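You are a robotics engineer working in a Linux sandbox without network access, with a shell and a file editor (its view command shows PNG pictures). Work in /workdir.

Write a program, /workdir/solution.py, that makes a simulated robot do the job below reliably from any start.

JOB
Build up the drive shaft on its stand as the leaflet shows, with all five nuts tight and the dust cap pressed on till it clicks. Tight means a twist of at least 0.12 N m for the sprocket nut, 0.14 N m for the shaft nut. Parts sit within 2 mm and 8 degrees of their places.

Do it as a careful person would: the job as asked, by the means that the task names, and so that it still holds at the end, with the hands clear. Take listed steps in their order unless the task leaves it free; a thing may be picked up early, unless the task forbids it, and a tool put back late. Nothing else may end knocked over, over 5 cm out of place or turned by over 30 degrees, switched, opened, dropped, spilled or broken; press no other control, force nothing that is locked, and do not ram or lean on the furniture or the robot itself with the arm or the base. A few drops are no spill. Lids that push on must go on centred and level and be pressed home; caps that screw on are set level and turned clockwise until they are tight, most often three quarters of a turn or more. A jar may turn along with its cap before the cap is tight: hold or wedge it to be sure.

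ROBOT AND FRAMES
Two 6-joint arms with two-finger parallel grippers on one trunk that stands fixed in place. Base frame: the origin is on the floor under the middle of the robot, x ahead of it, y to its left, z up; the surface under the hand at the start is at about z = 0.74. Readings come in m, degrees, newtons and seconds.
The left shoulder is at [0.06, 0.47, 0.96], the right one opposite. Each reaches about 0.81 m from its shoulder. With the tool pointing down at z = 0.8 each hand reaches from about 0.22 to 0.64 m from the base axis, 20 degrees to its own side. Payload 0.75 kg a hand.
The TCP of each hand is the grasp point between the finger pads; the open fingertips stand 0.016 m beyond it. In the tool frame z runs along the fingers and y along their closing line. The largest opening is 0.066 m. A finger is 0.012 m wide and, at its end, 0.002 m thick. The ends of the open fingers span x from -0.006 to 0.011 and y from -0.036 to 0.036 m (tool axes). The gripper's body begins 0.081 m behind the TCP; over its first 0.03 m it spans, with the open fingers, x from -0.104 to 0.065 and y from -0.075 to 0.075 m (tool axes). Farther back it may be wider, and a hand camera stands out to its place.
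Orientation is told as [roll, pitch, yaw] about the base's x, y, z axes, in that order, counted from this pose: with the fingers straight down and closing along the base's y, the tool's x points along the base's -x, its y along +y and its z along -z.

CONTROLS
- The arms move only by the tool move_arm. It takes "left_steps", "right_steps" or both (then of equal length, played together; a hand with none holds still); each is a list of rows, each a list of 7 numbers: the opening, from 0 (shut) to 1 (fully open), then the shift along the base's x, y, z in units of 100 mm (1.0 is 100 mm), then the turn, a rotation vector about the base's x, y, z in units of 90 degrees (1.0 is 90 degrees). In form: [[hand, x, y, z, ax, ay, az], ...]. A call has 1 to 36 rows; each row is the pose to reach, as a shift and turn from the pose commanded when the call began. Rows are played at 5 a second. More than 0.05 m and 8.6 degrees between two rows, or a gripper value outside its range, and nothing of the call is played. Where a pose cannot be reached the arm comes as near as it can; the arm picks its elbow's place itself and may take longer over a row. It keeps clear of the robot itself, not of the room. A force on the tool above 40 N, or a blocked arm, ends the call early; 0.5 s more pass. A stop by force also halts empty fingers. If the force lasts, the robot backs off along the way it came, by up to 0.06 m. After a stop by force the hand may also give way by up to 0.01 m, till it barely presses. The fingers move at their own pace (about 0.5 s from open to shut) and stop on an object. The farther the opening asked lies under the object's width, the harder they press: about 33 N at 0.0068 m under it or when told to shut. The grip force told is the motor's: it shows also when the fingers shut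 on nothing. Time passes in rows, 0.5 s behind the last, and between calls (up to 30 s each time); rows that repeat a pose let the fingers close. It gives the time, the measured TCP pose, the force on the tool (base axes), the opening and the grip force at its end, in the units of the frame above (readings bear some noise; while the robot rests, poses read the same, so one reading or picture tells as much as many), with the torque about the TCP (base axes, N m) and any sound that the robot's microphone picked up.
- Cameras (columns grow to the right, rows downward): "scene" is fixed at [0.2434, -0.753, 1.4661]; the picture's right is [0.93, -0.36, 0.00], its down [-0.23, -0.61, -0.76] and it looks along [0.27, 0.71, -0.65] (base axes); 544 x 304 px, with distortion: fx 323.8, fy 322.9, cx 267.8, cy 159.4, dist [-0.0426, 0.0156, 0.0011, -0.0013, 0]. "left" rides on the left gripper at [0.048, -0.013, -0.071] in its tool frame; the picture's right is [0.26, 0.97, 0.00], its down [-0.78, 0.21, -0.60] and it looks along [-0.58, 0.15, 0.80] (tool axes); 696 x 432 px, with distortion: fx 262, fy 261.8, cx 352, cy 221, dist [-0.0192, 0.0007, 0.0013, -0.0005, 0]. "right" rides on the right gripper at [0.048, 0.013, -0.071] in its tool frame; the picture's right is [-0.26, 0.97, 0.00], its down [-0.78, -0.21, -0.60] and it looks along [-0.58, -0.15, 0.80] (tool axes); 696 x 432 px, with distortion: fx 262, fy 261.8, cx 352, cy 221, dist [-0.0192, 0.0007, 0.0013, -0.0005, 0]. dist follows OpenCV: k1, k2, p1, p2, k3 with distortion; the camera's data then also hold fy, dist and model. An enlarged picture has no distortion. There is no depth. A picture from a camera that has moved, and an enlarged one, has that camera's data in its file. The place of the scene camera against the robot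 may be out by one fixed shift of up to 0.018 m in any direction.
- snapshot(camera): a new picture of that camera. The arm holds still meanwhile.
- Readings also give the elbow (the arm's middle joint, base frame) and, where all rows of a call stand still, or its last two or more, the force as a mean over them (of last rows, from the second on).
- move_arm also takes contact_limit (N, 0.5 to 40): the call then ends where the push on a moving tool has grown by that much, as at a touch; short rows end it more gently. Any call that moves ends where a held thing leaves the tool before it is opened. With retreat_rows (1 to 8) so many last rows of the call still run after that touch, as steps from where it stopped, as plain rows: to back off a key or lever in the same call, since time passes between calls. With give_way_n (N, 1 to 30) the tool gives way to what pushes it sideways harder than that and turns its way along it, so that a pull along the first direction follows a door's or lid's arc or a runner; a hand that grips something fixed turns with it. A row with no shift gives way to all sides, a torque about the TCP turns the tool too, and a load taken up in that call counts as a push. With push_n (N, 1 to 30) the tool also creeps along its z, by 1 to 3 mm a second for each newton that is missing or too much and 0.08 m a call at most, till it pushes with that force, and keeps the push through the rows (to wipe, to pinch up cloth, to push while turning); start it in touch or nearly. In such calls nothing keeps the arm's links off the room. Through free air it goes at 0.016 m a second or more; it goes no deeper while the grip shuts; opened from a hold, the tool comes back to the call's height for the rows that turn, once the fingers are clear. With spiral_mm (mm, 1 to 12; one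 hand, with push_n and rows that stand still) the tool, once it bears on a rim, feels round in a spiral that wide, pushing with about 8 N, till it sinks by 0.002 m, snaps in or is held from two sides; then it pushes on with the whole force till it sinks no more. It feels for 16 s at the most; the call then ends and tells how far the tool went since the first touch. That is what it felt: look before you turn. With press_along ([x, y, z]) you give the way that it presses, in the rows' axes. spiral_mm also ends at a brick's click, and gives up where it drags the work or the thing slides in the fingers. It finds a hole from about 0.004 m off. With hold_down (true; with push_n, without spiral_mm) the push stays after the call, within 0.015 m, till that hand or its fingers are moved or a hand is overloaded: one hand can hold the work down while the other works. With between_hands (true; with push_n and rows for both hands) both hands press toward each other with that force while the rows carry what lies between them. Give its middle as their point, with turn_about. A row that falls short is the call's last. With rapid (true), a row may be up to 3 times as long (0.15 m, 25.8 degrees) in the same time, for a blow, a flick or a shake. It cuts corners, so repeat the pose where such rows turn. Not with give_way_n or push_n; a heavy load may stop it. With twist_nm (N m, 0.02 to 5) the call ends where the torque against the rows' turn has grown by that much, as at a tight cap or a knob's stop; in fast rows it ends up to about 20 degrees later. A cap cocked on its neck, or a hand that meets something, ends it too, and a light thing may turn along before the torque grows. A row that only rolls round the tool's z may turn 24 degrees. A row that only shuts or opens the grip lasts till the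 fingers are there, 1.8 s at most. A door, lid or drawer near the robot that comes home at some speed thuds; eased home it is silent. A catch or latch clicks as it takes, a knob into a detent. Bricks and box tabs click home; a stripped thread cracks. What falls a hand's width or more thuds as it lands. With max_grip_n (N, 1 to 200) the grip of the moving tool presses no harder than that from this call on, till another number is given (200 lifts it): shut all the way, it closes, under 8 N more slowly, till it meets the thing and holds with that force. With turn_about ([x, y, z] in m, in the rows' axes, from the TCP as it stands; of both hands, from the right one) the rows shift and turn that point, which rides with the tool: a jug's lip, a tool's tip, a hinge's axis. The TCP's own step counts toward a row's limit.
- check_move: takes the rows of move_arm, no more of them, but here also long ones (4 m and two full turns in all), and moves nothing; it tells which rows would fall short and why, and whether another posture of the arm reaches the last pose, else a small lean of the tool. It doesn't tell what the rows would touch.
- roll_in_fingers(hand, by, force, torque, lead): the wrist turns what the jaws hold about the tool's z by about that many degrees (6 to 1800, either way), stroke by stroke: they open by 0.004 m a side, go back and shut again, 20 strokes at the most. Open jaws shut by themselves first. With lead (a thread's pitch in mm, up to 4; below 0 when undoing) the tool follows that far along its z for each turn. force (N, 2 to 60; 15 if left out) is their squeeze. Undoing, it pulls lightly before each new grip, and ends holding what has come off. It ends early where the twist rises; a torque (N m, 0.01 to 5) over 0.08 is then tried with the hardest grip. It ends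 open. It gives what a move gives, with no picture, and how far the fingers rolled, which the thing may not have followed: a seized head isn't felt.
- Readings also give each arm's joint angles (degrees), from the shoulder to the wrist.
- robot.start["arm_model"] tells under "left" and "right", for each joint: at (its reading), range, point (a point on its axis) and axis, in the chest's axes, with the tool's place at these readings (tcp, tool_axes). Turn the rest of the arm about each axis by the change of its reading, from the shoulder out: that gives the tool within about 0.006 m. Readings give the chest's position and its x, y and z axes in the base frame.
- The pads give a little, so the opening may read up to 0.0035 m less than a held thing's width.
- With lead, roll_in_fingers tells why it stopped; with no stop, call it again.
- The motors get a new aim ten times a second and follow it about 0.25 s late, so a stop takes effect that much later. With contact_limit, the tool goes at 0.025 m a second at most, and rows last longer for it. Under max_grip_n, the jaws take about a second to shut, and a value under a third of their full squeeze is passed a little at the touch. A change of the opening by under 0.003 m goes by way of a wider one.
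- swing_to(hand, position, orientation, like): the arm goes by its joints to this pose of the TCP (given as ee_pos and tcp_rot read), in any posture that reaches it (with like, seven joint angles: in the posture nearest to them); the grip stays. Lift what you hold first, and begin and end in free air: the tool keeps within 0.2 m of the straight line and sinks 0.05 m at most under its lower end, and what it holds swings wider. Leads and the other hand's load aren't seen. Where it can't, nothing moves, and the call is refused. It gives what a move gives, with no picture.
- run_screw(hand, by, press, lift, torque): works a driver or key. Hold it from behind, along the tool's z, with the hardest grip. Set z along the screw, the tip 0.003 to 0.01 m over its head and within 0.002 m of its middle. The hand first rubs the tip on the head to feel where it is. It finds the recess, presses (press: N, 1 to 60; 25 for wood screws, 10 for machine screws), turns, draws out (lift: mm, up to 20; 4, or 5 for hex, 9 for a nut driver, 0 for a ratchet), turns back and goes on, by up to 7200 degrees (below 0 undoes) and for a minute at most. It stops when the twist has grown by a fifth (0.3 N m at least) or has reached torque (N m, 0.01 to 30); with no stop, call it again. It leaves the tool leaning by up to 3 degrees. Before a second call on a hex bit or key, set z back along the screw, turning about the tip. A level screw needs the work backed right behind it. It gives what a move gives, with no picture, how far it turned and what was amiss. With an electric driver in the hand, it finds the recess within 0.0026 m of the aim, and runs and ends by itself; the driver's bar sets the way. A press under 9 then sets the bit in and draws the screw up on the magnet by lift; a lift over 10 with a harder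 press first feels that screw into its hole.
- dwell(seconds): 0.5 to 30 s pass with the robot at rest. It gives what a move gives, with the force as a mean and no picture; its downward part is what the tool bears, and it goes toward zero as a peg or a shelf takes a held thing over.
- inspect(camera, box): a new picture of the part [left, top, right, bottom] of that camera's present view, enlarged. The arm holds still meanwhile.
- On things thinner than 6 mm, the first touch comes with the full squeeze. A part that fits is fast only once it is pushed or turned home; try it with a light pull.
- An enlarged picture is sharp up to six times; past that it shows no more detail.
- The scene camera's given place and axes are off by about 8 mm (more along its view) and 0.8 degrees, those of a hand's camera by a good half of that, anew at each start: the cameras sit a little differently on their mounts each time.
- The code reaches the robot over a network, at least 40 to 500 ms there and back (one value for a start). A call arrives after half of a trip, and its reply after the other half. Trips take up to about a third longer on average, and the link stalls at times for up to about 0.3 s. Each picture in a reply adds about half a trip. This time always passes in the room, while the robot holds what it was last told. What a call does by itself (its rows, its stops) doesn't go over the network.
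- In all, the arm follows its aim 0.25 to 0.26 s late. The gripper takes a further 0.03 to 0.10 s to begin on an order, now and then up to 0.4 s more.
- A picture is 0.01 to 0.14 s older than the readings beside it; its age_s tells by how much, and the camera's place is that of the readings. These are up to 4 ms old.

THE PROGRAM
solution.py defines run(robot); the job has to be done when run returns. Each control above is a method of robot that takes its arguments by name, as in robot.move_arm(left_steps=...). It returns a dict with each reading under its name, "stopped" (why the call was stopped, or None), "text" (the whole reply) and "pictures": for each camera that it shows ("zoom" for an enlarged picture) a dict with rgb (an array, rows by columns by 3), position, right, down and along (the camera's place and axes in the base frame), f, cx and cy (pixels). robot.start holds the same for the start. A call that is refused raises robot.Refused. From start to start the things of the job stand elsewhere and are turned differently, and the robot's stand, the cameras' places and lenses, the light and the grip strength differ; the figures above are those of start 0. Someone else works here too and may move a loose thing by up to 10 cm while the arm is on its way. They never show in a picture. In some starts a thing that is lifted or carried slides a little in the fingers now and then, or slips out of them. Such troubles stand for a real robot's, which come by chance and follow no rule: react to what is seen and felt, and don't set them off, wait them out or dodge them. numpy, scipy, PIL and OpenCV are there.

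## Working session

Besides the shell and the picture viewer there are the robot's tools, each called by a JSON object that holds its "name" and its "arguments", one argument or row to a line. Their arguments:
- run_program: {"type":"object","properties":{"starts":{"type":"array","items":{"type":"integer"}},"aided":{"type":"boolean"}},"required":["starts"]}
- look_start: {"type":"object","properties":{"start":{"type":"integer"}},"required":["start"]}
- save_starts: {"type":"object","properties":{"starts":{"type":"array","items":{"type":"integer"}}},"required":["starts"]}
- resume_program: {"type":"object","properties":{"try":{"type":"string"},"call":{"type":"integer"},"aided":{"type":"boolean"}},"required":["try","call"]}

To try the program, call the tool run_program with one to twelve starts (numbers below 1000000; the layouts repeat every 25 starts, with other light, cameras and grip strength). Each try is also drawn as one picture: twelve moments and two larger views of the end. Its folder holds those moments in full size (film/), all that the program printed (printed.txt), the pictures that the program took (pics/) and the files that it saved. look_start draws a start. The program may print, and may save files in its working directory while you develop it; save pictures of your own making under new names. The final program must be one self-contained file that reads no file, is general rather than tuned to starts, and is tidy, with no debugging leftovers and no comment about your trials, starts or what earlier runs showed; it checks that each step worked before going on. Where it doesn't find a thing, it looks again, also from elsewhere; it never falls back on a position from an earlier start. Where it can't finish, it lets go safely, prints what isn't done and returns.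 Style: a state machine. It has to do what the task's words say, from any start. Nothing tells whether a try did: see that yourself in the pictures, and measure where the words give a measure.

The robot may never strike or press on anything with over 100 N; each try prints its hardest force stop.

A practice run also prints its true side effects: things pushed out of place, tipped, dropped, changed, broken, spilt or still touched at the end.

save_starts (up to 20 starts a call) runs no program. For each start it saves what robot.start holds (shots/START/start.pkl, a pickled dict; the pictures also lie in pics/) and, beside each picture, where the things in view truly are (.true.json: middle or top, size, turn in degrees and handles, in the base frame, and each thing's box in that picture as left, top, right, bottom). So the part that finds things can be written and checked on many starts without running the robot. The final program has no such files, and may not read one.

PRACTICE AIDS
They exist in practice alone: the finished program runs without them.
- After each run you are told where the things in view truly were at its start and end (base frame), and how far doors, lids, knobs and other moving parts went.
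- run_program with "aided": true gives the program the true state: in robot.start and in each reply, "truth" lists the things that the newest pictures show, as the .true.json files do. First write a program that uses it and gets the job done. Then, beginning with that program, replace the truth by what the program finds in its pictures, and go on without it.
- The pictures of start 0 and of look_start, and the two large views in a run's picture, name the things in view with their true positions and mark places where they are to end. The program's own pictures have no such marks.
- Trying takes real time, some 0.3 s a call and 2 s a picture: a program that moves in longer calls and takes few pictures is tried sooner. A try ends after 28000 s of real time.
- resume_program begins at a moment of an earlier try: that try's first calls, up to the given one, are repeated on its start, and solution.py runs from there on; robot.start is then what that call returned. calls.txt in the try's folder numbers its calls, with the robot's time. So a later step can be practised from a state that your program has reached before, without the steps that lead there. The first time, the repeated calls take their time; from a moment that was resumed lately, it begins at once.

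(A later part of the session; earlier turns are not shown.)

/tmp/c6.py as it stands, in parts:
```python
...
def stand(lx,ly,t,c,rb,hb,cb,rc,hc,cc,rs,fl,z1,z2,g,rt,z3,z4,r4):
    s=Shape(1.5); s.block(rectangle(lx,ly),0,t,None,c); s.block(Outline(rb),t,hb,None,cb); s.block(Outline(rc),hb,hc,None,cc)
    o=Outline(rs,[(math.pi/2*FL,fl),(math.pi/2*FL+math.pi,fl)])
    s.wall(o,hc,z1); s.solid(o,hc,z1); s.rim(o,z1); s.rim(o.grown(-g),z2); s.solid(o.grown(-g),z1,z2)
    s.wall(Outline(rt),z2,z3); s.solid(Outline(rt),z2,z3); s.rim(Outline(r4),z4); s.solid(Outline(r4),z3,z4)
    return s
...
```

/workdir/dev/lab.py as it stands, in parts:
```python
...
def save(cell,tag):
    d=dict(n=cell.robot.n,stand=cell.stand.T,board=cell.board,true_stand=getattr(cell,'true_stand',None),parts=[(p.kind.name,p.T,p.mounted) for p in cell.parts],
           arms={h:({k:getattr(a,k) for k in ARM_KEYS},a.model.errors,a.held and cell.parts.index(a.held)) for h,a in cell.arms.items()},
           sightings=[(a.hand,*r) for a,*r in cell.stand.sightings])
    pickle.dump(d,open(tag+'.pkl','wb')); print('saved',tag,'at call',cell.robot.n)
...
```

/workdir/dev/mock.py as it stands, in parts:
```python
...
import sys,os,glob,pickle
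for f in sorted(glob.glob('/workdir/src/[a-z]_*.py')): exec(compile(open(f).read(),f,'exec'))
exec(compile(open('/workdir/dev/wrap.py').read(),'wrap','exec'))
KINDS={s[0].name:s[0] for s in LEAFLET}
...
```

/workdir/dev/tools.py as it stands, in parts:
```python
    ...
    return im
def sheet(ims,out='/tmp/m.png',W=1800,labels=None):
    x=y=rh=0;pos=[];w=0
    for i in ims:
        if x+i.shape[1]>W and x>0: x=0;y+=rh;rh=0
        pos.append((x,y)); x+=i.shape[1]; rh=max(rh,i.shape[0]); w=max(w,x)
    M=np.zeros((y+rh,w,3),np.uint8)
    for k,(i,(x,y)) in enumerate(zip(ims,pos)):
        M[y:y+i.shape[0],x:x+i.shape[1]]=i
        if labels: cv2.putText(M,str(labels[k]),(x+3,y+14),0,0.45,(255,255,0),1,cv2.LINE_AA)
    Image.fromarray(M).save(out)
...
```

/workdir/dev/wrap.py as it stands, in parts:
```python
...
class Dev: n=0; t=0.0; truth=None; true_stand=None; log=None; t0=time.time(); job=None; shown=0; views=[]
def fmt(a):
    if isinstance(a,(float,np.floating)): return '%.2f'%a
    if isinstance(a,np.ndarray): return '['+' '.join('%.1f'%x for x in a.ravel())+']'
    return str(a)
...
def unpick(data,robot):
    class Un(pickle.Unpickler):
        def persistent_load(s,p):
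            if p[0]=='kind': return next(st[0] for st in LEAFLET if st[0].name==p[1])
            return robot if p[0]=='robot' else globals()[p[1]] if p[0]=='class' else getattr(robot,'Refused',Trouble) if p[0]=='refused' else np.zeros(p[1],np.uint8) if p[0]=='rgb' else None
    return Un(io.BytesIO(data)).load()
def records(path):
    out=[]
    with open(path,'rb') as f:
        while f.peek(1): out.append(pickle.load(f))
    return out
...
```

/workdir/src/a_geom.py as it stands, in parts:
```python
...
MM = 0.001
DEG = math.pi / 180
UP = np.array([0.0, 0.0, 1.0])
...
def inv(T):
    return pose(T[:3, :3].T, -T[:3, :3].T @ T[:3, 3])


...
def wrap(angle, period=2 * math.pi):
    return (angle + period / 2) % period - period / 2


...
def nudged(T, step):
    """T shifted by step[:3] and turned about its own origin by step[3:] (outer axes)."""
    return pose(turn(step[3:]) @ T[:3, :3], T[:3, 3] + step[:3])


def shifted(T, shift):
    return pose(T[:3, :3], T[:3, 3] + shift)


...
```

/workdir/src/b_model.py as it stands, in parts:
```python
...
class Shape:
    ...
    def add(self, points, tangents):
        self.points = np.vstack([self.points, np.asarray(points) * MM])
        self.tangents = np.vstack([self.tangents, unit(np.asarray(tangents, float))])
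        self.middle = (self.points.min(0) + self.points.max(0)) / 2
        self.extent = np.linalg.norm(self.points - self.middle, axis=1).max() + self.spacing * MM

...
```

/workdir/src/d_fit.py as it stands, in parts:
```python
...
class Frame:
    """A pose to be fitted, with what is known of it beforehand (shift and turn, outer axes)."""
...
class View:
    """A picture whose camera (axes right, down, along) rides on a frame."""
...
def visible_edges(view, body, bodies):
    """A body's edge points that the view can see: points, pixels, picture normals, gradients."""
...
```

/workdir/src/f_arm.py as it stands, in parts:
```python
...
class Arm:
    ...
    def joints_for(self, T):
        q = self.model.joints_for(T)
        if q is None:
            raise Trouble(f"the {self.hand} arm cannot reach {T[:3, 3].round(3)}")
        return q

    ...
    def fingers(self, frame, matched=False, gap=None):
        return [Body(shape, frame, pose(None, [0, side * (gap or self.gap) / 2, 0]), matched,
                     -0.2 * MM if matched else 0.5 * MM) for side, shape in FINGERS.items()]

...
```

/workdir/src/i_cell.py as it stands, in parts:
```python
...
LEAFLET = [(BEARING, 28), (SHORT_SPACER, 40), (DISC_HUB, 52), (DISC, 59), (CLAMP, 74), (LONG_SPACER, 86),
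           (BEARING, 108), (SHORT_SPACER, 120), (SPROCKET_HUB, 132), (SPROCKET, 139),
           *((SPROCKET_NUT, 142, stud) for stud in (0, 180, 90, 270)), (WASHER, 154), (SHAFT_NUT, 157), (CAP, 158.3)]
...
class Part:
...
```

```bash
cd /workdir; sed -n '1p;10p;20p;30p;40p;$p' /tmp/mon.txt; for s in 50 51 52 53 54 55 56 57 58 59; do echo "## $s $(tail -1 runs/030_start$s/log.txt) $(grep -o 'rss.*' runs/030_start$s/log.txt | tail -1)"; grep TROUBLE runs/030_start$s/log.txt | sed 's/ @.*//; s/TROUBLE //; s/Trouble //; s/the //g' | awk '{k=$0; sub(/^[0-9]+ [0-9]+s /,"",k); if(k==p){n++} else {if(p!="") printf "%s%s; ", f, (n>1?" x" n:""); f=$1" "k; n=1; p=k}} END{print f (n>1?" x" n:"")}' | cut -c1-700; done; du -sh runs/030_start56
```

```text
## 50 733 1210s END real 3959 cpu 90 rss 291
84 Caught ball bearing has caught on an edge; 125 Caught short spacer has caught on an edge x2; 211 Caught clamp plate has caught on an edge; 247 Caught long spacer has caught on an edge x2; 369 Caught chain sprocket sticks on its way down; 384 Caught chain sprocket has caught on an edge; 404 Caught chain sprocket sticks on its way down; 514 fingers do not get down beside sprocket nut; 535 Caught sprocket nut has caught on an edge; 543 Caught sprocket nut does not meet its thread; 598 sprocket nut is not seen on its seat x5; 615 Lost sprocket nut is not where it was; 688 sprocket nut is not seen in fingers; 692 sprocket nut has shifted in fingers; 705 Caught sprocket nut does not meet its th
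## 51 694 1224s END real 3802 cpu 137 rss 303
166 Caught brake disc has caught on an edge x2; 221 Stopped left arm was stopped: stopped in row 10 (left hand): force on tool passed its limit at 42 N (readings are from after stop); commanded pose is now measured one; 554 sprocket nut is not seen on its seat x4; 570 Lost sprocket nut is not where it was
## 52 762 1331s END real 4611 cpu 98 rss 298
83 Caught ball bearing sticks on its way down x2; 258 Caught ball bearing has caught on an edge x2; 283 Caught ball bearing sticks on its way down; 317 Caught short spacer has caught on an edge; 321 short spacer has shifted in fingers; 331 Caught short spacer has caught on an edge; 401 sprocket nut has shifted in fingers x9; 575 fingers do not get down beside sprocket nut; 579 Lost sprocket nut is not where it was; 621 sprocket nut is not seen on its seat; 623 sprocket is not seen in its place; 633 sprocket nut is not seen on its seat; 635 sprocket is not seen in its place; 640 sprocket nut is not seen on its seat x3; 651 Lost sprocket nut is not where it was; 729 sprocket is not seen in its
## 53 313 553s END real 1330 cpu 60 rss 302
66 fingers do not get down beside ball bearing; 140 Caught red disc hub sticks on its way down; 189 Lost clamp plate is not where it was
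## 54 251 401s END real 1075 cpu 55 rss 298
168 Stopped right arm was stopped: stopped in row 9 (right hand): held thing left tool; commanded pose is now measured one x2; 190 fingers do not get down beside clamp plate; 211 Caught clamp plate has caught on an edge; 214 clamp plate is not seen in fingers x12; 249 clamp plate has slipped from fingers
## 55 544 781s END real 2669 cpu 51 rss 306
116 Caught short spacer sticks on its way down; 117 Stopped left arm was stopped: stopped in row 12 (left hand): force on tool passed its limit at 40 N (readings are from after stop); commanded pose is now measured one; 131 Caught short spacer has caught on an edge x10; 295 red disc hub is not seen in fingers; 339 Caught brake disc has caught on an edge x4; 414 Caught brake disc sticks on its way down; 435 Caught brake disc has caught on an edge x2; 452 Stopped left arm was stopped: stopped in row 12 (left hand): force on tool passed its limit at 40 N (readings are from after stop); commanded pose is now measured one; 487 Caught brake disc has caught on an edge; 488 Stopped left arm was stop
## 56 834 1563s END real 5180 cpu 115 rss 309
235 Caught ball bearing sticks on its way down; 273 Caught short spacer has caught on an edge; 307 Caught blue sprocket hub sticks on its way down; 565 sprocket nut is not seen in fingers; 569 sprocket nut has shifted in fingers; 585 sprocket nut is not seen on its seat x4; 600 Lost sprocket nut is not where it was; 688 sprocket nut is not seen on its seat; 719 fingers have missed shaft washer
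## 57 884 1533s END real 4765 cpu 134 rss 312
224 Caught ball bearing has caught on an edge; 236 Caught ball bearing sticks on its way down; 325 Caught chain sprocket has caught on an edge; 347 sprocket nut is not seen in fingers; 351 sprocket nut has shifted in fingers; 355 sprocket is not seen in its place; 370 sprocket nut is not seen on its seat x4; 385 Lost sprocket nut is not where it was; 502 sprocket is not seen in its place x2; 715 sprocket nut is not seen on its seat x6; 737 Lost sprocket nut is not where it was; 854 Stopped left arm was stopped: stopped in row 3 (left hand): force on tool passed its limit at 46 N (readings are from after stop); commanded pose is now measured one; 857 sprocket nut is not seen in fingers x9
## 58 496 785s END real 2211 cpu 81 rss 306
131 Caught red disc hub has caught on an edge x2; 338 Lost chain sprocket is not where it was; 398 Caught sprocket nut does not meet its thread; 410 Caught sprocket nut has caught on an edge; 414 sprocket nut has shifted in fingers x13; 492 sprocket is not seen in its place x2
## 59 884 1823s END real 4944 cpu 120 rss 306
270 Caught blue sprocket hub sticks on its way down; 285 Caught blue sprocket hub has caught on an edge; 416 sprocket nut is not seen on its seat x4; 431 Lost sprocket nut is not where it was; 668 Caught sprocket nut does not meet its thread x2
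72M	runs/030_start56sed: can't read /tmp/mon.txt: No such file or directory
```

```bash
cd /workdir; cat > dev/a1.py <<'E'
import re,sys
for s in sys.argv[2:]:
    L=open(f'runs/{sys.argv[1]}_start{s}/log.txt').read().split('\n'); plan=hold=peek=top=''; print('#',s); n=0
    for i,l in enumerate(L):
        w=l.split()
        if len(w)<3: continue
        if w[2]=='plan': m=re.match(r'\S+ \S+ plan (.*?) [\d.]+ (\w)\w+ (\S+)',l); plan=m[1].split()[-1][:5]+' '+m[2]+m[3][:-3]; n=0
        if w[2]=='hold': hold=l[l.find('err')+3:l.find(' tilt')]
        if w[2]=='peek': peek=' '.join(w[3:4]+w[5:8])
        if w[2]=='top': top=' '.join(w[3:5])
        if w[2:4]==['==','mount'] and int(w[4])<10 and n==0:
            n+=1; out=[]
            for m in L[i+1:]:
                v=m.split()
                if v[2]=='lower': out.append('%.0f'%float(v[6]))
                if v[2]=='ease': out.append('e')
                if v[2]=='TROUBLE': out.append('X')
                if v[2]=='==': break
            print(w[0],plan,'pk',peek,'err',hold,'top',top,''.join(x if x in 'eX' else ' '+x for x in out))
E
python3 dev/a1.py 030 50 51 52 53 54 55 56 57 58 59
```

```text
# 50
77 beari l50 pk 0.50 [-0.0 1.1 -0.3] err [0.1 1.3 -0.7] top [-0.7 -0.3  4e 10eeeX
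120 space l35 pk 0.56 [-0.2 1.3 0.4] err [-0.1 1.5 -0.1] top [0.2 -0.5  3 8eeeX
171 hub l40 pk 0.58 [-1.1 0.7 1.0] err [-0.9 0.8 -0.1] top [-0.7 -0.3  -2 2 1 3
188 disc l40 pk 0.00 [0.0 0.0 0.0] err [-0.2 0.6 -0.3] top [0.5 -0.1  0 1 1 2
206 plate l50 pk 0.52 [-0.2 0.9 0.1] err [-0.6 1.1 0.0] top [-0.7 -0.2  -0 5eeeX
240 space l40 pk 0.53 [-0.2 1.4 0.5] err [-0.1 0.9 0.3] top [0.6 0.6  4e 8eeeX
294 beari l35 pk 0.56 [-0.5 1.0 0.7] err [-0.1 0.7 -0.2] top [0.0 -0.1  -2 -1 0
312 space l30 pk 0.51 [-0.5 0.8 0.5] err [-0.7 0.8 -0.1] top [0.4 -0.0  -2 0 -0
332 hub r35 pk 0.37 [0.4 -0.6 0.0] err [-0.4 -1.1 -0.0] top [-0.5 0.2  0 0 0
356 sproc r40 pk 0.00 [0.0 0.0 0.0] err [0.1 -0.5 -0.1] top [1.0 1.0  6ee 10eeeeeeeX
# 51
77 beari l50 pk 0.43 [-1.3 0.4 -0.3] err [-0.2 2.2 -2.1] top [-0.2 -0.1  -0 5e 2 1
99 space l35 pk 0.49 [-0.9 0.9 0.2] err [-0.4 1.3 0.5] top [0.8 0.4  -2 -1 -0 -1
136 hub l35 pk 0.56 [-1.1 0.9 0.7] err [-1.1 1.1 -0.6] top [0.7 -0.2  -2 3 1 0
155 disc l40 pk 0.00 [0.0 0.0 0.0] err [-0.4 1.0 0.2] top [-0.1 -0.1  -0 -0 -0 13eeeeeeeX
215 plate l40 pk 0.49 [-1.1 1.1 0.8] err [-0.4 1.5 0.5] top [-0.2 0.1  0 7eeX
248 space l40 pk 0.54 [0.1 1.4 0.4] err [0.1 1.0 -0.5] top [0.5 -0.3  0 1 1
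267 beari l15 pk 0.53 [-0.3 0.9 0.7] err [-0.3 1.2 0.2] top [-0.5 0.4  3 8ee 6e
308 space l15 pk 0.47 [-0.6 0.9 0.6] err [-0.0 0.9 -0.5] top [0.4 0.5  -0 -2 -0
326 hub r50 pk 0.37 [-0.2 -0.8 0.2] err [-0.2 -0.6 0.7] top [-0.7 -0.0  -0 1 2
346 sproc r50 pk 0.00 [0.0 0.0 0.0] err [0.0 -0.3 0.5] top [0.4 0.2  2 1 3
# 52
78 beari r50 pk 0.43 [-1.0 -0.7 0.3] err [-0.4 -1.0 0.0] top [0.5 -0.6  1 9eeX
133 space l35 pk 0.50 [-0.7 0.5 0.3] err [-0.3 -0.0 0.4] top [0.7 0.1  3 3 3 3
156 hub l40 pk 0.53 [-0.5 0.7 0.8] err [-0.1 -0.9 0.1] top [0.7 0.5  1 3 4e 4e
182 disc l40 pk 0.32 [-0.6 0.2 -0.0] err [-0.1 -0.8 0.3] top [-0.7 0.2  0 0 -0 3
201 plate l40 pk 0.53 [-1.6 0.7 0.7] err [-1.3 0.7 -0.1] top [-0.1 0.8  2 2 4e 3
224 space l40 pk 0.48 [-0.8 1.1 0.9] err [-0.6 -0.2 -0.4] top [0.3 0.1  1 7e 4
250 beari l30 pk 0.53 [-1.2 0.8 0.5] err [-0.4 0.2 -0.0] top [-0.1 -0.3  10ee 10eeeX
307 space r35 pk 0.50 [-0.9 -0.7 0.7] err [-0.8 -0.3 0.3] top [-0.1 -0.8  3 7eee 23eeeX
359 hub r35 pk 0.00 [0.0 0.0 0.0] err [-1.5 -0.8 0.1] top [-0.2 -0.0  4e 6e 3
385 sproc r35 pk 0.00 [0.0 0.0 0.0] err [-0.5 -0.8 0.1] top [-0.1 -0.6  1 2 2
# 53
79 beari r45 pk 0.43 [-0.3 -0.3 -0.2] err [-0.0 -0.3 0.1] top [0.3 -0.2  1 7eee -0 2
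104 space l40 pk 0.45 [-0.3 0.8 0.4] err [-0.2 0.5 -0.1] top [-0.2 -0.1  4e 4e 5e 6e
133 hub r35 pk 0.50 [-0.6 -0.5 0.3] err [-0.5 0.1 -0.6] top [-0.5 0.4  6e 7eeX
179 disc l45 pk 0.00 [0.0 0.0 0.0] err [-0.4 0.4 0.2] top [0.8 0.1  3 3 1 4ee
# 54
75 beari r45 pk 0.50 [-0.9 -0.7 0.2] err [-0.9 -0.5 -0.6] top [-0.7 -0.3  0 7e 5e 3
101 space l40 pk 0.47 [-0.3 1.2 0.4] err [-1.0 0.9 0.5] top [-1.0 -0.2  -0 -0 1 3
129 hub l45 pk 0.48 [-0.4 1.6 0.9] err [-0.3 0.5 0.3] top [0.4 -0.4  -4 1 2 3
149 disc l45 pk 0.23 [-0.8 1.1 0.0] err [0.2 0.7 -0.0] top [0.0 0.4  2 0 3 14eee
203 plate r35 pk 0.47 [-1.0 -0.7 0.8] err [-0.9 -1.4 0.5] top [-0.1 0.3  -3 6e 57eeeX
# 55
79 beari l50 pk 0.45 [0.7 0.7 0.6] err [0.6 1.0 0.6] top [0.7 0.0  4e 8e 4e 5e
107 space l35 pk 0.45 [-0.1 1.0 0.5] err [-0.0 1.4 0.9] top [-0.2 0.7  0 7ee 7eeX
215 space l35 pk 0.46 [-0.2 1.5 0.9] err [-0.4 0.6 1.3] top [0.1 0.7  1 9eeeX
303 hub l40 pk 0.33 [0.7 1.3 0.0] err [0.5 0.3 0.8] top [-0.5 -0.3  0 7eeee 4e 4
328 disc l40 pk 0.00 [0.0 0.0 0.0] err [-0.9 1.3 1.0] top [0.5 -0.3  -0 -0 0 14eeeeeeeX
472 disc l40 pk 0.00 [0.0 0.0 0.0] err [-0.4 1.1 0.3] top [-0.1 0.6  3 5e 4e 14eeeeeeeX
# 56
76 beari l50 pk 0.47 [-1.2 0.7 0.6] err [-0.7 0.4 -0.5] top [-0.3 -0.4  -2 7ee 5e 4e
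109 space l35 pk 0.48 [-1.0 0.9 0.5] err [-0.7 1.5 -0.1] top [-0.5 0.7  3 4e 7ee 5e
137 hub l50 pk 0.39 [-0.1 1.4 0.9] err [-0.4 1.0 0.1] top [-0.2 -0.2  0 0 2 1
157 disc l40 pk 0.00 [0.0 0.0 0.0] err [-0.5 1.3 -0.3] top [0.1 0.7  1 0 2 1
178 plate l40 pk 0.42 [-0.6 0.6 0.5] err [-1.2 1.0 0.4] top [0.5 -0.0  0 1 3 2
199 space l35 pk 0.46 [-0.8 1.2 0.5] err [-0.6 1.3 0.0] top [-0.7 -0.1  2 3 4e
225 beari l30 pk 0.55 [-0.8 1.4 0.8] err [-0.4 1.2 -0.1] top [-0.3 -1.3  2 7ee 10eeeX
264 space l30 pk 0.44 [-1.0 1.3 0.7] err [-1.1 1.3 0.2] top [0.3 0.5  -1 6ee 22eeeX
301 hub r35 pk 0.32 [-0.3 -0.7 -0.0] err [0.4 -0.6 -0.4] top [0.5 0.2  10eeeeX
333 sproc r35 pk 0.00 [0.0 0.0 0.0] err [-0.1 -0.7 0.2] top [-0.5 -0.6  3 5e 3
# 57
79 beari l50 pk 0.41 [0.4 -0.1 0.3] err [0.7 -0.7 0.3] top [-0.2 0.1  3 3 5e 5e
104 space l35 pk 0.46 [-0.2 0.4 0.8] err [0.5 0.4 0.7] top [0.6 0.3  -4 0 1 3
123 hub l40 pk 0.46 [0.1 0.6 0.6] err [0.8 0.2 -0.3] top [0.5 0.2  0 2 2 4e
142 disc l40 pk 0.00 [0.0 0.0 0.0] err [-0.1 -0.5 0.1] top [-0.3 0.6  0 -0 0 1
163 plate l40 pk 0.42 [-0.1 1.2 1.2] err [-0.2 -0.1 0.6] top [-0.0 0.2  -1 -0 1 3
196 space l40 pk 0.44 [0.0 0.7 0.7] err [0.4 -0.2 0.5] top [-0.6 0.3  -0 -0 2
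217 beari l30 pk 0.44 [-0.5 0.8 0.6] err [-0.1 0.6 -0.2] top [-0.7 0.1  5e 9eeeX
270 space l30 pk 0.39 [-0.4 0.8 0.6] err [0.0 0.6 -0.2] top [0.1 0.6  3 3 3
290 hub r50 pk 0.46 [-0.7 0.4 0.9] err [-0.4 0.4 0.3] top [-0.1 0.5  -1 2 4e
313 sproc r50 pk 0.00 [0.0 0.0 0.0] err [-0.4 0.2 -0.0] top [0.2 -0.8  8ee 10eeeeeeeX
# 58
80 beari l50 pk 0.46 [-0.0 0.2 0.1] err [0.2 -0.3 -0.6] top [0.3 0.5  0 0 1 2
100 space l35 pk 0.54 [-0.2 0.7 0.6] err [-0.4 0.0 0.1] top [0.9 -0.1  0 1 1 1
122 hub l45 pk 0.38 [-0.5 0.6 -0.3] err [-0.7 -0.0 0.0] top [0.4 -0.1  2 7eeeeeeeX
177 disc l40 pk 0.00 [0.0 0.0 0.0] err [0.8 0.2 -0.3] top [0.3 0.2  1 1 1 1
196 plate l35 pk 0.56 [-0.3 0.4 0.8] err [0.2 -0.3 -0.2] top [-0.2 0.0  3 3 3 5e
217 space l40 pk 0.54 [-0.4 0.9 1.0] err [0.4 0.4 0.2] top [0.3 0.4  1 4e 3
241 beari l25 pk 0.46 [-0.4 0.8 0.9] err [-0.3 0.3 -0.2] top [-0.1 -0.3  -0 2 3
283 space l25 pk 0.46 [-0.4 0.5 0.6] err [0.4 0.3 -0.5] top [0.6 -0.3  -5 -0 0
316 hub l25 pk 0.00 [0.0 0.0 0.0] err [-0.2 0.3 0.1] top [-0.5 -0.3  2 2 3
374 sproc l30 pk 0.00 [0.0 0.0 0.0] err [-0.4 0.4 -0.9] top [0.3 0.3  1 1 -0
# 59
79 beari l50 pk 0.47 [-1.2 0.6 0.3] err [-1.1 0.4 -0.1] top [0.6 0.1  -1 2 2 3
98 space l35 pk 0.53 [-0.4 1.1 0.4] err [-0.1 0.2 0.4] top [-0.6 -0.1  3 4e 3 3
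119 hub l40 pk 0.49 [-0.1 1.1 0.4] err [0.2 -0.0 -0.1] top [0.3 0.1  4e 5e 5e 5e
147 disc l40 pk 0.00 [0.0 0.0 0.0] err [-0.6 0.4 -0.3] top [0.5 -0.4  -1 0 -0 -0
169 plate l40 pk 0.46 [-1.2 0.9 0.5] err [-0.6 0.1 0.1] top [-0.2 -0.7  2 2 3 4e
189 space l50 pk 0.48 [-1.1 0.7 0.2] err [1.5 1.4 -1.6] top [-0.1 -0.5  1 3 6e
211 beari l30 pk 0.59 [-1.0 1.4 1.0] err [-0.9 1.2 0.1] top [-0.5 -0.0  2 2 2
232 space l30 pk 0.49 [-0.8 1.5 0.7] err [-0.3 1.0 0.0] top [0.0 0.6  -2 0 2
258 hub r45 pk 0.44 [-1.2 -0.1 0.4] err [-0.7 -0.5 0.2] top [0.1 0.8  1 8eeeee 12eeX
311 sproc r35 pk 0.00 [0.0 0.0 0.0] err [-0.5 -0.4 -0.1] top [0.2 -0.1  2 2 2
```

```bash
cd /workdir; cat > dev/lg.sh <<'E'
#!/bin/sh
# dev/lg.sh run start from to
awk -v a=$3 -v b=$4 '$1>=a && $1<=b && $3!="=="' /workdir/runs/$1_start$2/log.txt | sed 's/ @.*//; s/\([0-9]\)\.00/\1/g; s/^\([0-9]*\) [0-9]*s /\1 /' | cut -c1-${5:-150}
E
chmod +x dev/lg.sh; dev/lg.sh 030 50 74 98; echo; dev/lg.sh 030 56 222 250; echo;  dev/lg.sh 030 56 262 290
```

```text
75 hold 0.63 [0.0 0.0 -0.1 -0.0 -0.0 0.0] 39 err[0.1 1.3 -0.7] tilt 1/1
76 peek 0.50 135 [-0.0 1.1 -0.3] 1.47
77 top [-0.7 -0.3 0.2 0.0 0.5 0.0]
78 lower 135 [1.7 -1.1 4.0 -0.1 -0.6 -0.1] [0.4 0.2 2.1]
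79 ease 0 -5.88 [0.6 0.4 3.0]
81 lower 116 [2.1 -1.8 9.7 -0.7 -0.3 0.4] [-0.2 4.7 9.8]
82 ease 0 -0.09 [-0.3 3.1 10.5]
83 ease 6 0.18 [6.9 -3.2 1.4]
84 ease -6 -0.55 [-12.3 10.6 4.7]
84 TROUBLE Caught the ball bearing has caught on an edge
85 carry 0.41
87 hold 0.62 [0.1 0.0 -0.3 -0.0 2.5 -0.0] 39 err[-0.2 0.8 -0.3] tilt 2/2
88 peek 0.49 120 [0.2 1.1 -0.1] -1.18
89 top [-0.6 0.7 -0.5 0.2 0.0 0.1]
90 lower 135 [-0.4 0.7 2.4 -0.0 -0.3 0.2] [1.3 -0.5 3.1]
91 lower 116 [-1.4 0.3 7.5 -0.4 -0.1 0.0] [-1.8 2.9 6.6]
92 ease 0 -0.07 [-9.8 6.8 6.1]
93 ease 6 -8.69 [9.2 -5.8 -3.3]
95 lower 54 [-2.8 0.7 4.9 -0.0 -0.6 -0.4] [-2.7 1.6 1.9]
96 ease 0 -3.89 [-4.9 3.4 3.7]
98 lower 0.50 [-2.9 0.6 5.1 -0.3 -0.1 -0.1] [-5.1 3.7 2.6]

225 top [-0.3 -1.3 -0.2 0.0 0.2 -0.1]
226 lower 55 [0.2 0.4 2.3 0.1 -0.2 -0.3] [0.5 -1.5 2.9]
227 lower 36 [1.4 -1.0 6.7 -0.5 -0.5 -0.3] [1.2 -1.6 9.9]
228 ease 0 -0.32 [-1.7 2.9 9.4]
229 ease 6 -4.46 [-5.2 5.5 1.0]
231 lower 0.50 [2.5 -2.4 10.2 -1.0 -1.2 -0.1] [0.7 -0.7 5.7]
232 ease 0 -0.97 [-7.3 7.2 1.7]
233 ease 6 -0.91 [-6.6 5.6 1.0]
234 ease -6 -3.69 [-2.2 0.7 -1.7]
235 TROUBLE Caught the ball bearing sticks on its way down
236 carry 0.03
238 hold 0.68 [1.3 0.1 -6.1 0.0 5.4 0.0] 38.10 err[-1.0 1.4 -0.5] tilt 5/5
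239 peek 0.55 176 [-1.0 1.4 0.5] 0.25
244 top [-0.5 -0.1 0.0 0.1 -0.3 0.2]
245 lower 55 [-2.1 0.0 2.7 -0.0 0.3 -0.4] [0.5 -1.3 2.5]
246 lower 36 [-2.1 0.4 2.4 -0.2 0.2 -0.2] [-0.7 -0.4 1.8]
247 lower 0.50 [-1.9 0.3 2.5 -0.1 0.1 -0.4] [-0.8 0.9 4.0]
250 mounted 0.66 [0.0 1.0 -0.0 -0.1 -0.1 0.0] 107.98 err[0.0 1.0 -0.0] tilt 0/0
250 plan short spacer 0.72 left 30 [315.2 295.9 757.0] None

262 peek 0.44 163 [-1.0 1.3 0.7] -0.81
264 top [0.3 0.5 -1.2 0.1 -0.0 -0.3]
265 lower 43 [-0.3 0.4 -0.8 0.2 0.5 0.2] [-1.2 1.1 1.3]
266 lower 24 [0.9 -0.8 6.4 -0.2 -0.1 0.1] [0.4 0.7 9.2]
267 ease 0 -1.60 [-0.2 0.8 8.9]
268 ease 6 -3.91 [-7.7 7.9 1.6]
270 lower 0.50 [3.7 -1.8 21.6 -1.2 -1.5 0.2] [-5.1 5.6 16.6]
271 ease 0 -0.18 [-4.7 6.3 1.8]
272 ease 6 0.49 [-6.6 8.3 3.4]
273 ease -6 0.66 [9.8 -9.5 1.1]
273 TROUBLE Caught the short spacer has caught on an edge
274 carry 0.07
276 hold 0.66 [0.9 -0.0 -5.2 0.4 15.2 -0.4] 23.30 err[-1.0 1.3 -0.3] tilt 15/15
277 peek 0.46 176 [-0.9 1.1 0.6] 0.31
281 top [-0.5 -0.1 0.4 -0.3 -0.1 -0.0]
282 lower 43 [-1.1 0.6 -2.1 0.1 -0.1 -0.0] [-1.2 3.3 1.8]
283 lower 24 [-2.1 0.1 -3.2 0.4 0.2 -0.3] [-1.7 1.2 2.2]
284 lower 3.50 [-1.7 0.1 -0.5 0.1 0.1 -0.4] [-3.9 4.2 5.6]
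287 mounted 0.64 [-0.3 0.3 0.1 -0.2 -0.2 0.0] 120.09 err[-0.3 0.4 0.1] tilt 0/0
287 plan blue sprocket hub 0.15 right 35 [556.6 -179.5 762.0] None
290 seen 0.52 [-0.1 0.4 0.0 0.0 0.0 -0.1] err[-2.4 -1.2 0.0] tilt 0/0 yaw-0
```

```bash
cd /workdir; cat > dev/env.py <<'E'
import sys,os,glob,pickle,json,re
from PIL import Image
for f in sorted(glob.glob('/workdir/src/[a-z]_*.py')): exec(compile(open(f).read(),f,'exec'))
exec(compile(open('/workdir/dev/wrap.py').read(),'wrap','exec'))
KINDS={s[0].name:s[0] for s in LEAFLET}
QUIET=True
def note(*a):
    if not QUIET: print(' '.join(fmt(x) for x in a))
def show(*a): pass
def states(run,s): return records(f'/workdir/runs/{run}_start{s}/states.pkl')
def job_at(run,s,n,name=None):
    r=[r for r in states(run,s) if r[0]<=n and name in (None,r[1])][-1]; j=unpick(r[4],None); Dev.job=j; Dev.true_stand=r[3]; j.n=r[0]; return j
def log_of(run,s): return [(int(l.split()[0]),l.split()[2],l.strip()) for l in open(f'/workdir/runs/{run}_start{s}/log.txt') if re.match(r'\d+ \d+s ',l)]
def vecs(l): return [np.array(v.split(),float) for v in re.findall(r'\[([-\d. ]+)\]',l)]
def views_of(run,s): return records(f'/workdir/runs/{run}_start{s}/views.pkl')
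def revive(job,d):
    c=job.cell; a=c.arms[d['hand']]; c.stand.T=d['stand']; c.parts=[Part(KINDS[n],T) for n,T,m in d['parts']]
    for p,(n,T,m) in zip(c.parts,d['parts']): p.mounted=m
    for b in c.arms.values(): b.held=None
    a.held=None if d['held'] is None else c.parts[d['held']]; a.hold=d['hold']; a.q=d['q']; a.gap=d['gap']; Dev.truth=d['truth']; p=dict(d['pic'])
    v=View(p,Frame(d['T']),d['mount']) if 'rgb' in p else View(dict(p,rgb=np.array(Image.open(d['path']).convert('RGB'))),Frame(d['T']),d['mount'])
    v.arm,v.q,v.fingers,v.picture=a,d['q'],a.fingers(v.frame),p; return v
def overlay(view,bodies,hiding=(),sc=1):
    im=cv2.resize(view.rgb,None,fx=sc,fy=sc,interpolation=cv2.INTER_AREA); cols=[(255,0,255),(0,255,255),(255,255,0),(0,255,0),(255,128,0)]
    for k,b in enumerate(bodies):
        for p in visible_edges(view,b,[*bodies,*hiding])[1]: cv2.circle(im,tuple(int(round(x)) for x in ((p+0.5)*sc-0.5)*16),13,cols[k%5],-1,cv2.LINE_AA,4)
    return im
def sheet(ims,out='/tmp/m.png',W=1500,labels=None):
    x=y=rh=0;pos=[];w=0
    for i in ims:
        if x+i.shape[1]>W and x>0: x=0;y+=rh;rh=0
        pos.append((x,y)); x+=i.shape[1]; rh=max(rh,i.shape[0]); w=max(w,x)
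    M=np.zeros((y+rh,w,3),np.uint8)
    for k,(i,(x,y)) in enumerate(zip(ims,pos)):
        M[y:y+i.shape[0],x:x+i.shape[1]]=i
        if labels: cv2.putText(M,str(labels[k]),(x+3,y+14),0,0.5,(255,255,0),1,cv2.LINE_AA)
    Image.fromarray(M).save(out)
E
cat > dev/a2.py <<'E'
exec(open('/workdir/dev/env.py').read())
np.set_printoptions(precision=2,suppress=True,linewidth=200,floatmode='fixed',sign=' ')
for s in (50,52,56,59):
    L=log_of('030',s); seen=set()
    for r in states('030',s):
        if r[1]=='mount' and r[2]<10 and r[2] not in seen and r[2]%2==0:
            seen.add(r[2]); j=unpick(r[4],None); a=j.arm; l=[x for x in L if x[0]>r[0] and x[1]=='lower'][0]; h=float(l[2].split()[3]); d=vecs(l[2])[0]/U
            G=shifted(j.target@inv(a.hold),h*MM*UP); qg=a.joints_for(G); qe=a.joints_for(nudged(G,d)); ix=[1,2,4]
            print(s,r[0],'ask',((qg-a.q)/DEG)[ix],'miss',((qg-qe)/DEG)[ix],'way',a.way[ix],'aim-q',((a.aim-a.q)/DEG)[ix],'lead',(a.lead[:,1]/DEG),(a.lead[:,2]/DEG),'end',((a.lead[1]+qg-qe)/DEG)[1:3])
E
python3 dev/a2.py; ls runs/030_start50/pics | head -5; ls runs/030_start50/pics | wc -l; python3 -c "
exec(open('/workdir/dev/env.py').read()); d=views_of('030',50)[0]; print(d.keys(), d['pic'].keys(), d['n'])"; sed -n '70,74p' runs/030_start50/calls.txt
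```

```text
50 77 ask [ 0.85  1.64 -1.84] miss [ 0.03  0.68 -0.08] way [ 1.00  1.00  1.00] aim-q [-0.41  0.28 -1.12] lead [-1.96 -0.36] [-0.58  0.17] end [-0.33  0.85]
50 171 ask [ 0.98  1.51 -2.08] miss [ 0.13 -0.48 -0.08] way [ 1.00  0.50 -1.00] aim-q [ 0.08 -0.22  0.19] lead [-1.65  0.05] [-0.93 -0.02] end [ 0.17 -0.50]
50 206 ask [ 1.03  1.19 -1.64] miss [ 0.09 -0.06  0.39] way [ 0.50  0.50 -1.00] aim-q [-0.61  0.26 -1.42] lead [-1.84 -0.15] [-0.54  0.36] end [-0.06  0.30]
50 294 ask [ 0.98  1.38 -1.98] miss [ 0.21 -0.63  0.23] way [ 1.00  0.06  1.00] aim-q [ 0.25 -0.32  0.44] lead [-1.66  0.24] [-0.89  0.04] end [ 0.45 -0.58]
50 332 ask [ 0.35  2.22 -2.73] miss [-0.12  0.19 -0.01] way [ 1.00 -1.00  1.00] aim-q [-0.16  0.19 -1.06] lead [-1.64 -0.04] [ 0.19  0.58] end [-0.16  0.77]
52 78 ask [ 0.70  1.80 -1.80] miss [-0.13  0.42 -0.34] way [ 1.00  0.50  1.00] aim-q [-0.32  0.64 -1.49] lead [-2.10 -0.26] [ 0.06  0.72] end [-0.39  1.14]
52 156 ask [ 0.72  1.51 -1.84] miss [ 0.21 -0.27 -0.01] way [ 0.06  0.06 -1.00] aim-q [-1.32  0.55 -1.59] lead [-2.10 -0.43] [ 0.06  0.71] end [-0.22  0.44]
52 201 ask [ 0.96  1.23 -1.85] miss [ 0.18 -0.08  0.25] way [ 1.00  1.00  1.00] aim-q [ 0.34 -0.74  0.79] lead [-1.45  0.34] [-1.39 -0.74] end [ 0.52 -0.82]
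52 250 ask [ 0.84  1.73 -2.22] miss [ 0.41  0.72  0.30] way [-0.25  0.25 -1.00] aim-q [-0.85 -0.51 -0.72] lead [-1.50  0.18] [-1.12 -0.59] end [ 0.59  0.12]
52 359 ask [ 0.64  1.93 -2.43] miss [ 0.66 -0.63  0.45] way [-0.50  0.50  1.00] aim-q [-1.93  0.39 -0.61] lead [-2.46 -0.57] [ 0.07  0.61] end [ 0.09 -0.02]
56 76 ask [ 0.93  1.33 -1.50] miss [-0.67  0.94 -0.78] way [ 1.00 -0.50  1.00] aim-q [ 0.93 -2.34  1.31] lead [-0.64  0.96] [-2.53 -1.87] end [ 0.29 -0.93]
56 137 ask [ 1.14  1.22 -1.71] miss [ 0.36 -0.64  0.23] way [-1.00  0.25  1.00] aim-q [-1.98 -0.18 -1.33] lead [-1.98 -0.16] [-0.81  0.18] end [ 0.19 -0.47]
56 178 ask [ 0.65  2.14 -2.61] miss [-0.01  0.04  0.03] way [-0.50  0.25  1.00] aim-q [-0.89 -1.19  0.85] lead [-1.34  0.50] [-1.86 -0.95] end [ 0.49 -0.91]
56 225 ask [ 0.22  2.73 -3.08] miss [ 0.16  0.13 -0.24] way [ 0.50 -0.12 -1.00] aim-q [-0.07 -1.47  0.03] lead [-1.39  0.31] [-1.84 -0.88] end [ 0.48 -0.75]
56 301 ask [ 0.61  2.23 -2.69] miss [ 0.64  0.41  0.06] way [ 0.25 -1.00 -1.00] aim-q [-1.09 -1.23 -0.06] lead [-2.09 -0.49] [-1.32 -0.70] end [ 0.15 -0.29]
59 79 ask [ 0.97  1.44 -1.51] miss [ 0.10 -0.06 -0.23] way [ 0.25 -0.25  1.00] aim-q [ 0.02 -1.69  1.42] lead [-1.02  0.58] [-1.85 -1.19] end [ 0.68 -1.25]
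59 119 ask [ 0.56  1.82 -2.02] miss [ 0.46 -0.24  0.10] way [-1.00  1.00 -1.00] aim-q [-2.35  0.58 -1.37] lead [-2.36 -0.68] [-0.01  0.58] end [-0.22  0.34]
59 169 ask [ 1.20  1.04 -1.30] miss [ 0.29 -0.11 -0.13] way [-0.12 -0.50 -1.00] aim-q [-0.52 -1.65  0.91] lead [-1.37  0.32] [-1.77 -1.02] end [ 0.62 -1.13]
59 211 ask [ 0.70  1.44 -2.00] miss [ 0.30 -0.23  0.07] way [-1.00  0.50 -0.50] aim-q [-1.75 -0.62  0.16] lead [-1.72 -0.00] [-0.78 -0.31] end [ 0.30 -0.54]
59 258 ask [ 0.85  1.90 -2.75] miss [ 0.01  0.27 -0.28] way [ 0.12  1.00 -1.00] aim-q [-0.60 -0.61 -0.10] lead [-1.67  0.26] [-1.20 -0.66] end [ 0.27 -0.40]
000_left.json
000_left.png
000_right.json
000_right.png
000_scene.json
354
dict_keys(['hand', 'q', 'T', 'mount', 'gap', 'pic', 'n', 'tag', 'kind', 'found', 'score', 'stand', 'board', 'held', 'hold', 'parts', 'truth']) dict_keys(['position', 'right', 'down', 'along', 'f', 'cx', 'cy', 'age_s']) 66
70 131.3 s move_arm
71 132.6 s move_arm
72 134.4 s move_arm
73 134.5 s inspect
74 138.3 s move_arm
```

```bash
cd /workdir; dev/lg.sh 030 50 420 500 170 | cut -c1-125 | awk '!/ step / || n++%4==0'; echo ...; dev/lg.sh 030 50 510 616 | grep -v ' step \| spin \| grip ' | cut -c1-125
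```

```text
420 lower 0.50 [0.4 -0.8 1.8 0.1 -0.6 0.5] [-4.3 -6.1 -0.8]
423 mounted 0.52 [0.6 -1.3 -0.2 -0.0 0.1 1.3] 138.82 err[0.6 -1.3 0.3] tilt 0/0 yaw+0
423 plan sprocket nut 0.63 right 45 [517.9 -244.5 763.4] None
425 seen 0.68 [-0.3 -0.3 0.0 0.0 0.0 0.0] err[2.8 -0.8 0.4] tilt 0/0 yaw-30
426 down [2.3 -1.8 3.3 -0.6 -1.2 0.3] [-4.1 -5.5 2.0]
428 settled [-0.8 -0.8 -0.3 -0.2 -0.0 0.1]
429 closed 15.70 28.80 [-1.0 -1.0 -0.4 -0.2 -0.1 -0.0]
431 hold 0.64 [-0.7 0.1 -0.3 -1.7 0.3 -0.0] 15.70 err[2.3 -1.0 -0.9] tilt 1/1 yaw-29
431 carry inf
433 hold 0.64 [-0.1 -0.0 0.2 -0.8 0.0 -1.1] 15.70 err[-0.2 -2.0 0.6] tilt 0/0 yaw-30
435 set [0.1 -0.1 1.2 0.2 -0.0 -0.1] [0.0 -1.3 2.2]
437 plan sprocket nut 0.48 left 40 [357.8 23.3 763.4] None
440 seen 0.65 [-1.8 -0.2 0.0 0.0 0.0 1.0] err[-0.8 -0.9 0.4] tilt 0/0 yaw-30
441 down [1.2 1.2 1.2 0.2 -0.1 -0.3] [-2.7 5.5 2.4]
442 settled [0.9 0.3 0.2 -0.0 -0.1 0.0]
443 closed 16.20 28.80 [0.7 -0.3 0.2 -0.1 -0.1 0.1]
445 hold 0.65 [0.6 0.2 -0.1 0.1 -0.4 0.2] 16.20 err[-0.1 -0.8 -0.7] tilt 0/0 yaw-29
445 carry 0.04
447 hold 0.62 [0.1 0.0 -0.0 0.1 0.4 0.1] 16.20 err[-0.2 0.9 -0.5] tilt 1/1 yaw-29
448 wheel 0.47 [-0.6 0.9 -0.4] 0.08
450 top [0.3 0.4 0.2 0.1 -0.0 0.1]
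451 lower 0.50 [0.7 -0.3 3.2 -0.4 -0.5 0.1] [1.7 -2.9 4.8]
452 pressed [1.0 -1.4 0.0 -0.5 -0.7 -0.1] [2.2 -2.6 8.3]
453 turned [-0.1 -2.1 5.5 -0.8 0.3 -0.1] [-8.5 4.7 1.2] [-0.1 -0.1 0.1]
457 wheel 0.61 [-0.1 1.4 -0.4] 1.57
457 mounted 0.60 [0.3 -1.9 -0.1 -0.6 -0.4 19.2] 149.41 err[0.1 1.2 -0.6] tilt 1/0 yaw-30
457 wrench left 35 60 3 11.81
460 wheel 0.57 [-0.3 1.4 -0.2] 0.04
460 mounted 0.63 [0.3 -1.6 0.3 -0.0 -0.2 0.3] 149.67 err[-0.1 1.5 -0.1] tilt 1/0 yaw-30
463 spin 24 974.57 16.40 16.90 0.09 [-11.2 7.6 -0.4] [-0.5 0.4 0.6]
464 spin 24 854.57 16.40 17.50 0.10 [-11.6 7.8 0.5] [-0.6 0.7 0.8]
465 spin 24 734.57 16.40 17.20 0.11 [-11.4 7.9 -0.1] [-0.4 -0.1 0.7]
466 spin 24 614.57 16.40 17.10 0.08 [-10.4 8.6 -0.3] [-0.7 -0.0 -0.3]
467 spin 24 494.57 16.40 17.40 0.08 [-11.2 7.7 0.0] [-0.9 -0.2 0.6]
468 spin 24 374.57 16.30 17.50 0.05 [-11.9 9.4 -0.2] [-1.1 0.4 0.1]
469 spin 24 254.57 16.40 17.50 0.07 [-10.9 7.7 0.3] [-0.4 -0.5 0.2]
470 spin 24 134.57 16.30 17.20 0.08 [-11.5 8.6 0.4] [-0.7 0.1 0.6]
471 spin 24 14.57 16.40 17.40 0.03 [-12.5 8.6 -0.6] [-0.3 -0.1 0.6]
473 wheel 0.54 [0.0 1.1 -0.6] -1.56
473 mounted 0.56 [0.4 -2.2 -0.3 0.9 0.3 0.5] 145.64 err[0.3 1.4 -0.6] tilt 0/0 yaw-29
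473 round None 6.13 3.12 2.91
474 spin 26 712.15 16.30 16.70 0.08 [-13.7 9.5 0.0] [-0.8 -0.5 0.8]
475 spin 24 592.15 16.30 17 0.09 [-14.3 9.7 -1.1] [-0.7 -0.6 1.1]
476 spin 24 472.15 16.30 17.50 0.01 [-3.9 2.9 0.4] [-0.9 0.0 0.2]
477 spin 24 352.15 16.30 17.50 0.09 [-11.4 7.8 0.9] [-0.5 0.3 -0.0]
478 spin 24 232.15 16.20 17.50 0.05 [-12.3 8.5 -0.6] [-0.8 0.2 0.1]
479 spin 24 112.15 16.20 17.10 0.05 [-10.7 9.2 0.7] [-0.9 0.1 0.7]
480 spin 12 52.15 16.30 17.30 0.08 [-11.6 8.5 0.1] [-0.7 -0.0 -0.0]
482 wheel 0.53 [0.2 1.4 -0.2] -0.16
482 mounted 0.55 [-0.3 -2.2 -0.2 1.0 0.9 -0.6] 142.72 err[0.0 1.5 -0.1] tilt 2/0 yaw-30
482 round None 2.91 0.74 0.58
483 grip 0.63 16.50 16.80 -0.08
484 step 15.48 16.50 17 0.03 [9.3 -10.8 0.0]
488 grip 0 16.60 17.30 -0.08
489 step 15 16.60 17.40 0.03 [10.0 -10.7 -0.4]
493 grip 0 16.50 16.70 -0.07
494 step 15 16.60 16.80 0.04 [8.4 -11.2 0.8]
498 grip 0 16.50 17.10 -0.04
499 step 15 16.50 17.60 0.01 [8.3 -11.4 -1.1]
...
510 plan sprocket nut 0.09 right 30 [302.2 84.0 763.4] None
513 seen 0.68 [-0.2 -0.3 0.0 0.0 0.0 -0.2] err[-0.7 -2.3 0.4] tilt 0/0 yaw-30
514 down [8.8 -1.2 6.8 0.7 -0.5 -0.3] [-0.9 -3.4 4.4]
514 TROUBLE Trouble the fingers do not get down beside the sprocket nut
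515 plan sprocket nut 0.18 left 25 [302.1 83.7 763.4] None
518 seen 0.69 [2.2 -1.1 0.0 0.0 0.0 4.8] err[-0.5 -2.5 0.4] tilt 0/0 yaw-29
519 down [-0.4 3.6 -1.4 -0.0 -0.0 -0.2] [0.8 -0.5 1.6]
522 settled [0.4 -0.4 0.5 -0.3 -0.1 -0.2]
523 closed 16.10 28.80 [0.1 -1.4 0.9 -0.4 -0.0 -0.1]
525 hold 0.73 [1.1 0.2 0.5 0.7 0.7 0.3] 16.10 err[-0.2 -1.7 -0.4] tilt 0/0 yaw+30
525 carry 0
527 hold 0.72 [0.2 -0.1 -0.4 0.2 -0.5 0.6] 16.10 err[-0.3 0.1 -0.5] tilt 1/0 yaw-30
528 wheel 0.51 [1.0 0.1 -0.9] 0.62
531 top [-0.3 0.1 -1.0 0.2 0.1 -0.1]
532 lower 0.50 [1.4 -1.7 3.7 -0.3 -0.5 -0.1] [0.6 1.2 4.8]
533 ease 0 -0.83 [3.0 -4.4 10.8]
534 ease 6 -0.92 [-4.8 7.3 2.8]
535 ease -6 -0.56 [6.1 -7.9 1.1]
535 TROUBLE Caught the sprocket nut has caught on an edge
536 carry 0.02
538 hold 0.69 [-0.0 0.0 0.0 0.3 0.1 0.5] 16.10 err[-0.5 0.7 -0.2] tilt 0/0 yaw+30
539 wheel 0.49 [0.9 0.3 -0.4] 1.35
541 top [-0.6 -0.6 0.9 -0.1 -0.1 -0.0]
542 lower 0.50 [0.3 0.2 2.4 -0.2 -0.1 -0.1] [-5.2 6.1 3.4]
543 pressed [1.3 -1.9 2.6 -0.7 -0.7 -0.2] [-2.0 2.2 8.1]
543 TROUBLE Caught the sprocket nut does not meet its thread
544 carry 0.02
546 hold 0.69 [0.0 0.0 -0.0 0.2 0.0 0.5] 16.10 err[-0.5 -0.2 0.1] tilt 0/0 yaw-29
547 wheel 0.49 [0.8 0.5 -0.2] 1.01
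548 top [0.1 0.3 1.9 -0.5 0.1 -0.0]
549 lower 0.50 [-0.7 -0.4 2.0 0.2 -0.2 -0.3] [-1.8 2.2 3.8]
550 pressed [1.6 0.4 -0.3 0.2 -0.5 -0.1] [1.7 -1.9 10.4]
551 turned [0.7 -0.9 5.7 -0.2 0.0 -0.6] [-9.2 8.2 2.4] [0.1 -0.4 0.1]
555 wheel 0.52 [0.8 0.8 -0.4] 1.64
555 mounted 0.74 [-0.4 1.1 0.5 -0.6 -0.1 18.9] 149.98 err[-0.6 0.2 -0.1] tilt 1/0 yaw-29
555 wrench left 35 120 3 11.81
558 wheel 0.51 [0.7 0.7 -0.4] -0.19
558 mounted 0.65 [-0.5 1.2 -0.2 0.4 -0.3 -0.3] 149.80 err[-0.8 0.2 -0.2] tilt 1/0 yaw-29
569 wheel 0.51 [0.8 0.4 -0.6] 2.29
569 mounted 0.59 [-0.2 -0.5 -0.2 0.2 0.2 0.7] 145.98 err[-0.4 0.2 -0.2] tilt 0/0 yaw-28
569 round None 6.24 3.32 3.18
575 wheel 0.50 [0.8 -0.2 -0.9] -0.02
575 mounted 0.63 [-0.1 0.1 0.2 0.5 -0.1 0.4] 143.26 err[-0.3 0.1 -0.3] tilt 1/0 yaw-29
575 round None 3.18 0.85 1.01
598 wheel 0.57 [0.9 0.3 -0.3] -6.17
598 mounted 0.20 [-0.7 -0.1 -2.3 0.1 2.0 -2.2] 140.01 err[-0.3 -3.7 -1.9] tilt 2/0 yaw+7
598 TROUBLE Trouble the sprocket nut is not seen on its seat
600 wheel 0.51 [1.2 0.3 -0.4] 0.10
600 mounted 0.18 [-1.0 -0.3 -3.1 -0.5 2.4 -2.4] 139.25 err[-0.3 -3.8 -2.8] tilt 2/0 yaw+6
600 TROUBLE Trouble the sprocket nut is not seen on its seat
602 stand again 0.47 [2.3 -0.8 -0.0] -0.08
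604 wheel 0.53 [-1.4 1.2 -0.4] 0.06
604 mounted 0.22 [-0.9 1.4 -3.1 3.8 -0.9 -2.8] 139.18 err[-1.2 -2.8 -2.9] tilt 4/0 yaw+6
604 TROUBLE Trouble the sprocket nut is not seen on its seat
606 stand again 0.46 [-0.1 0.0 -0.0] 0.03
608 wheel 0.53 [-1.2 0.9 -0.2] 0.01
608 mounted 0.21 [-0.6 1.1 -3.2 3.1 -1.8 -2.7] 139.15 err[-0.8 -3.3 -2.7] tilt 4/0 yaw+6
608 TROUBLE Trouble the sprocket nut is not seen on its seat
610 stand again 0.43 [-1.0 0.8 -0.0] 0.21
612 wheel 0.52 [-1.5 1.3 -0.5] 0.01
612 mounted 0.22 [-0.8 1.0 -3.3 2.9 -1.5 -3.5] 139.02 err[-1.3 -2.9 -3.1] tilt 4/0 yaw+5
612 TROUBLE Trouble the sprocket nut is not seen on its seat
614 stand again 0.45 [1.5 -1.0 -0.0] 0.03
615 TROUBLE Lost the sprocket nut is not where it was
```

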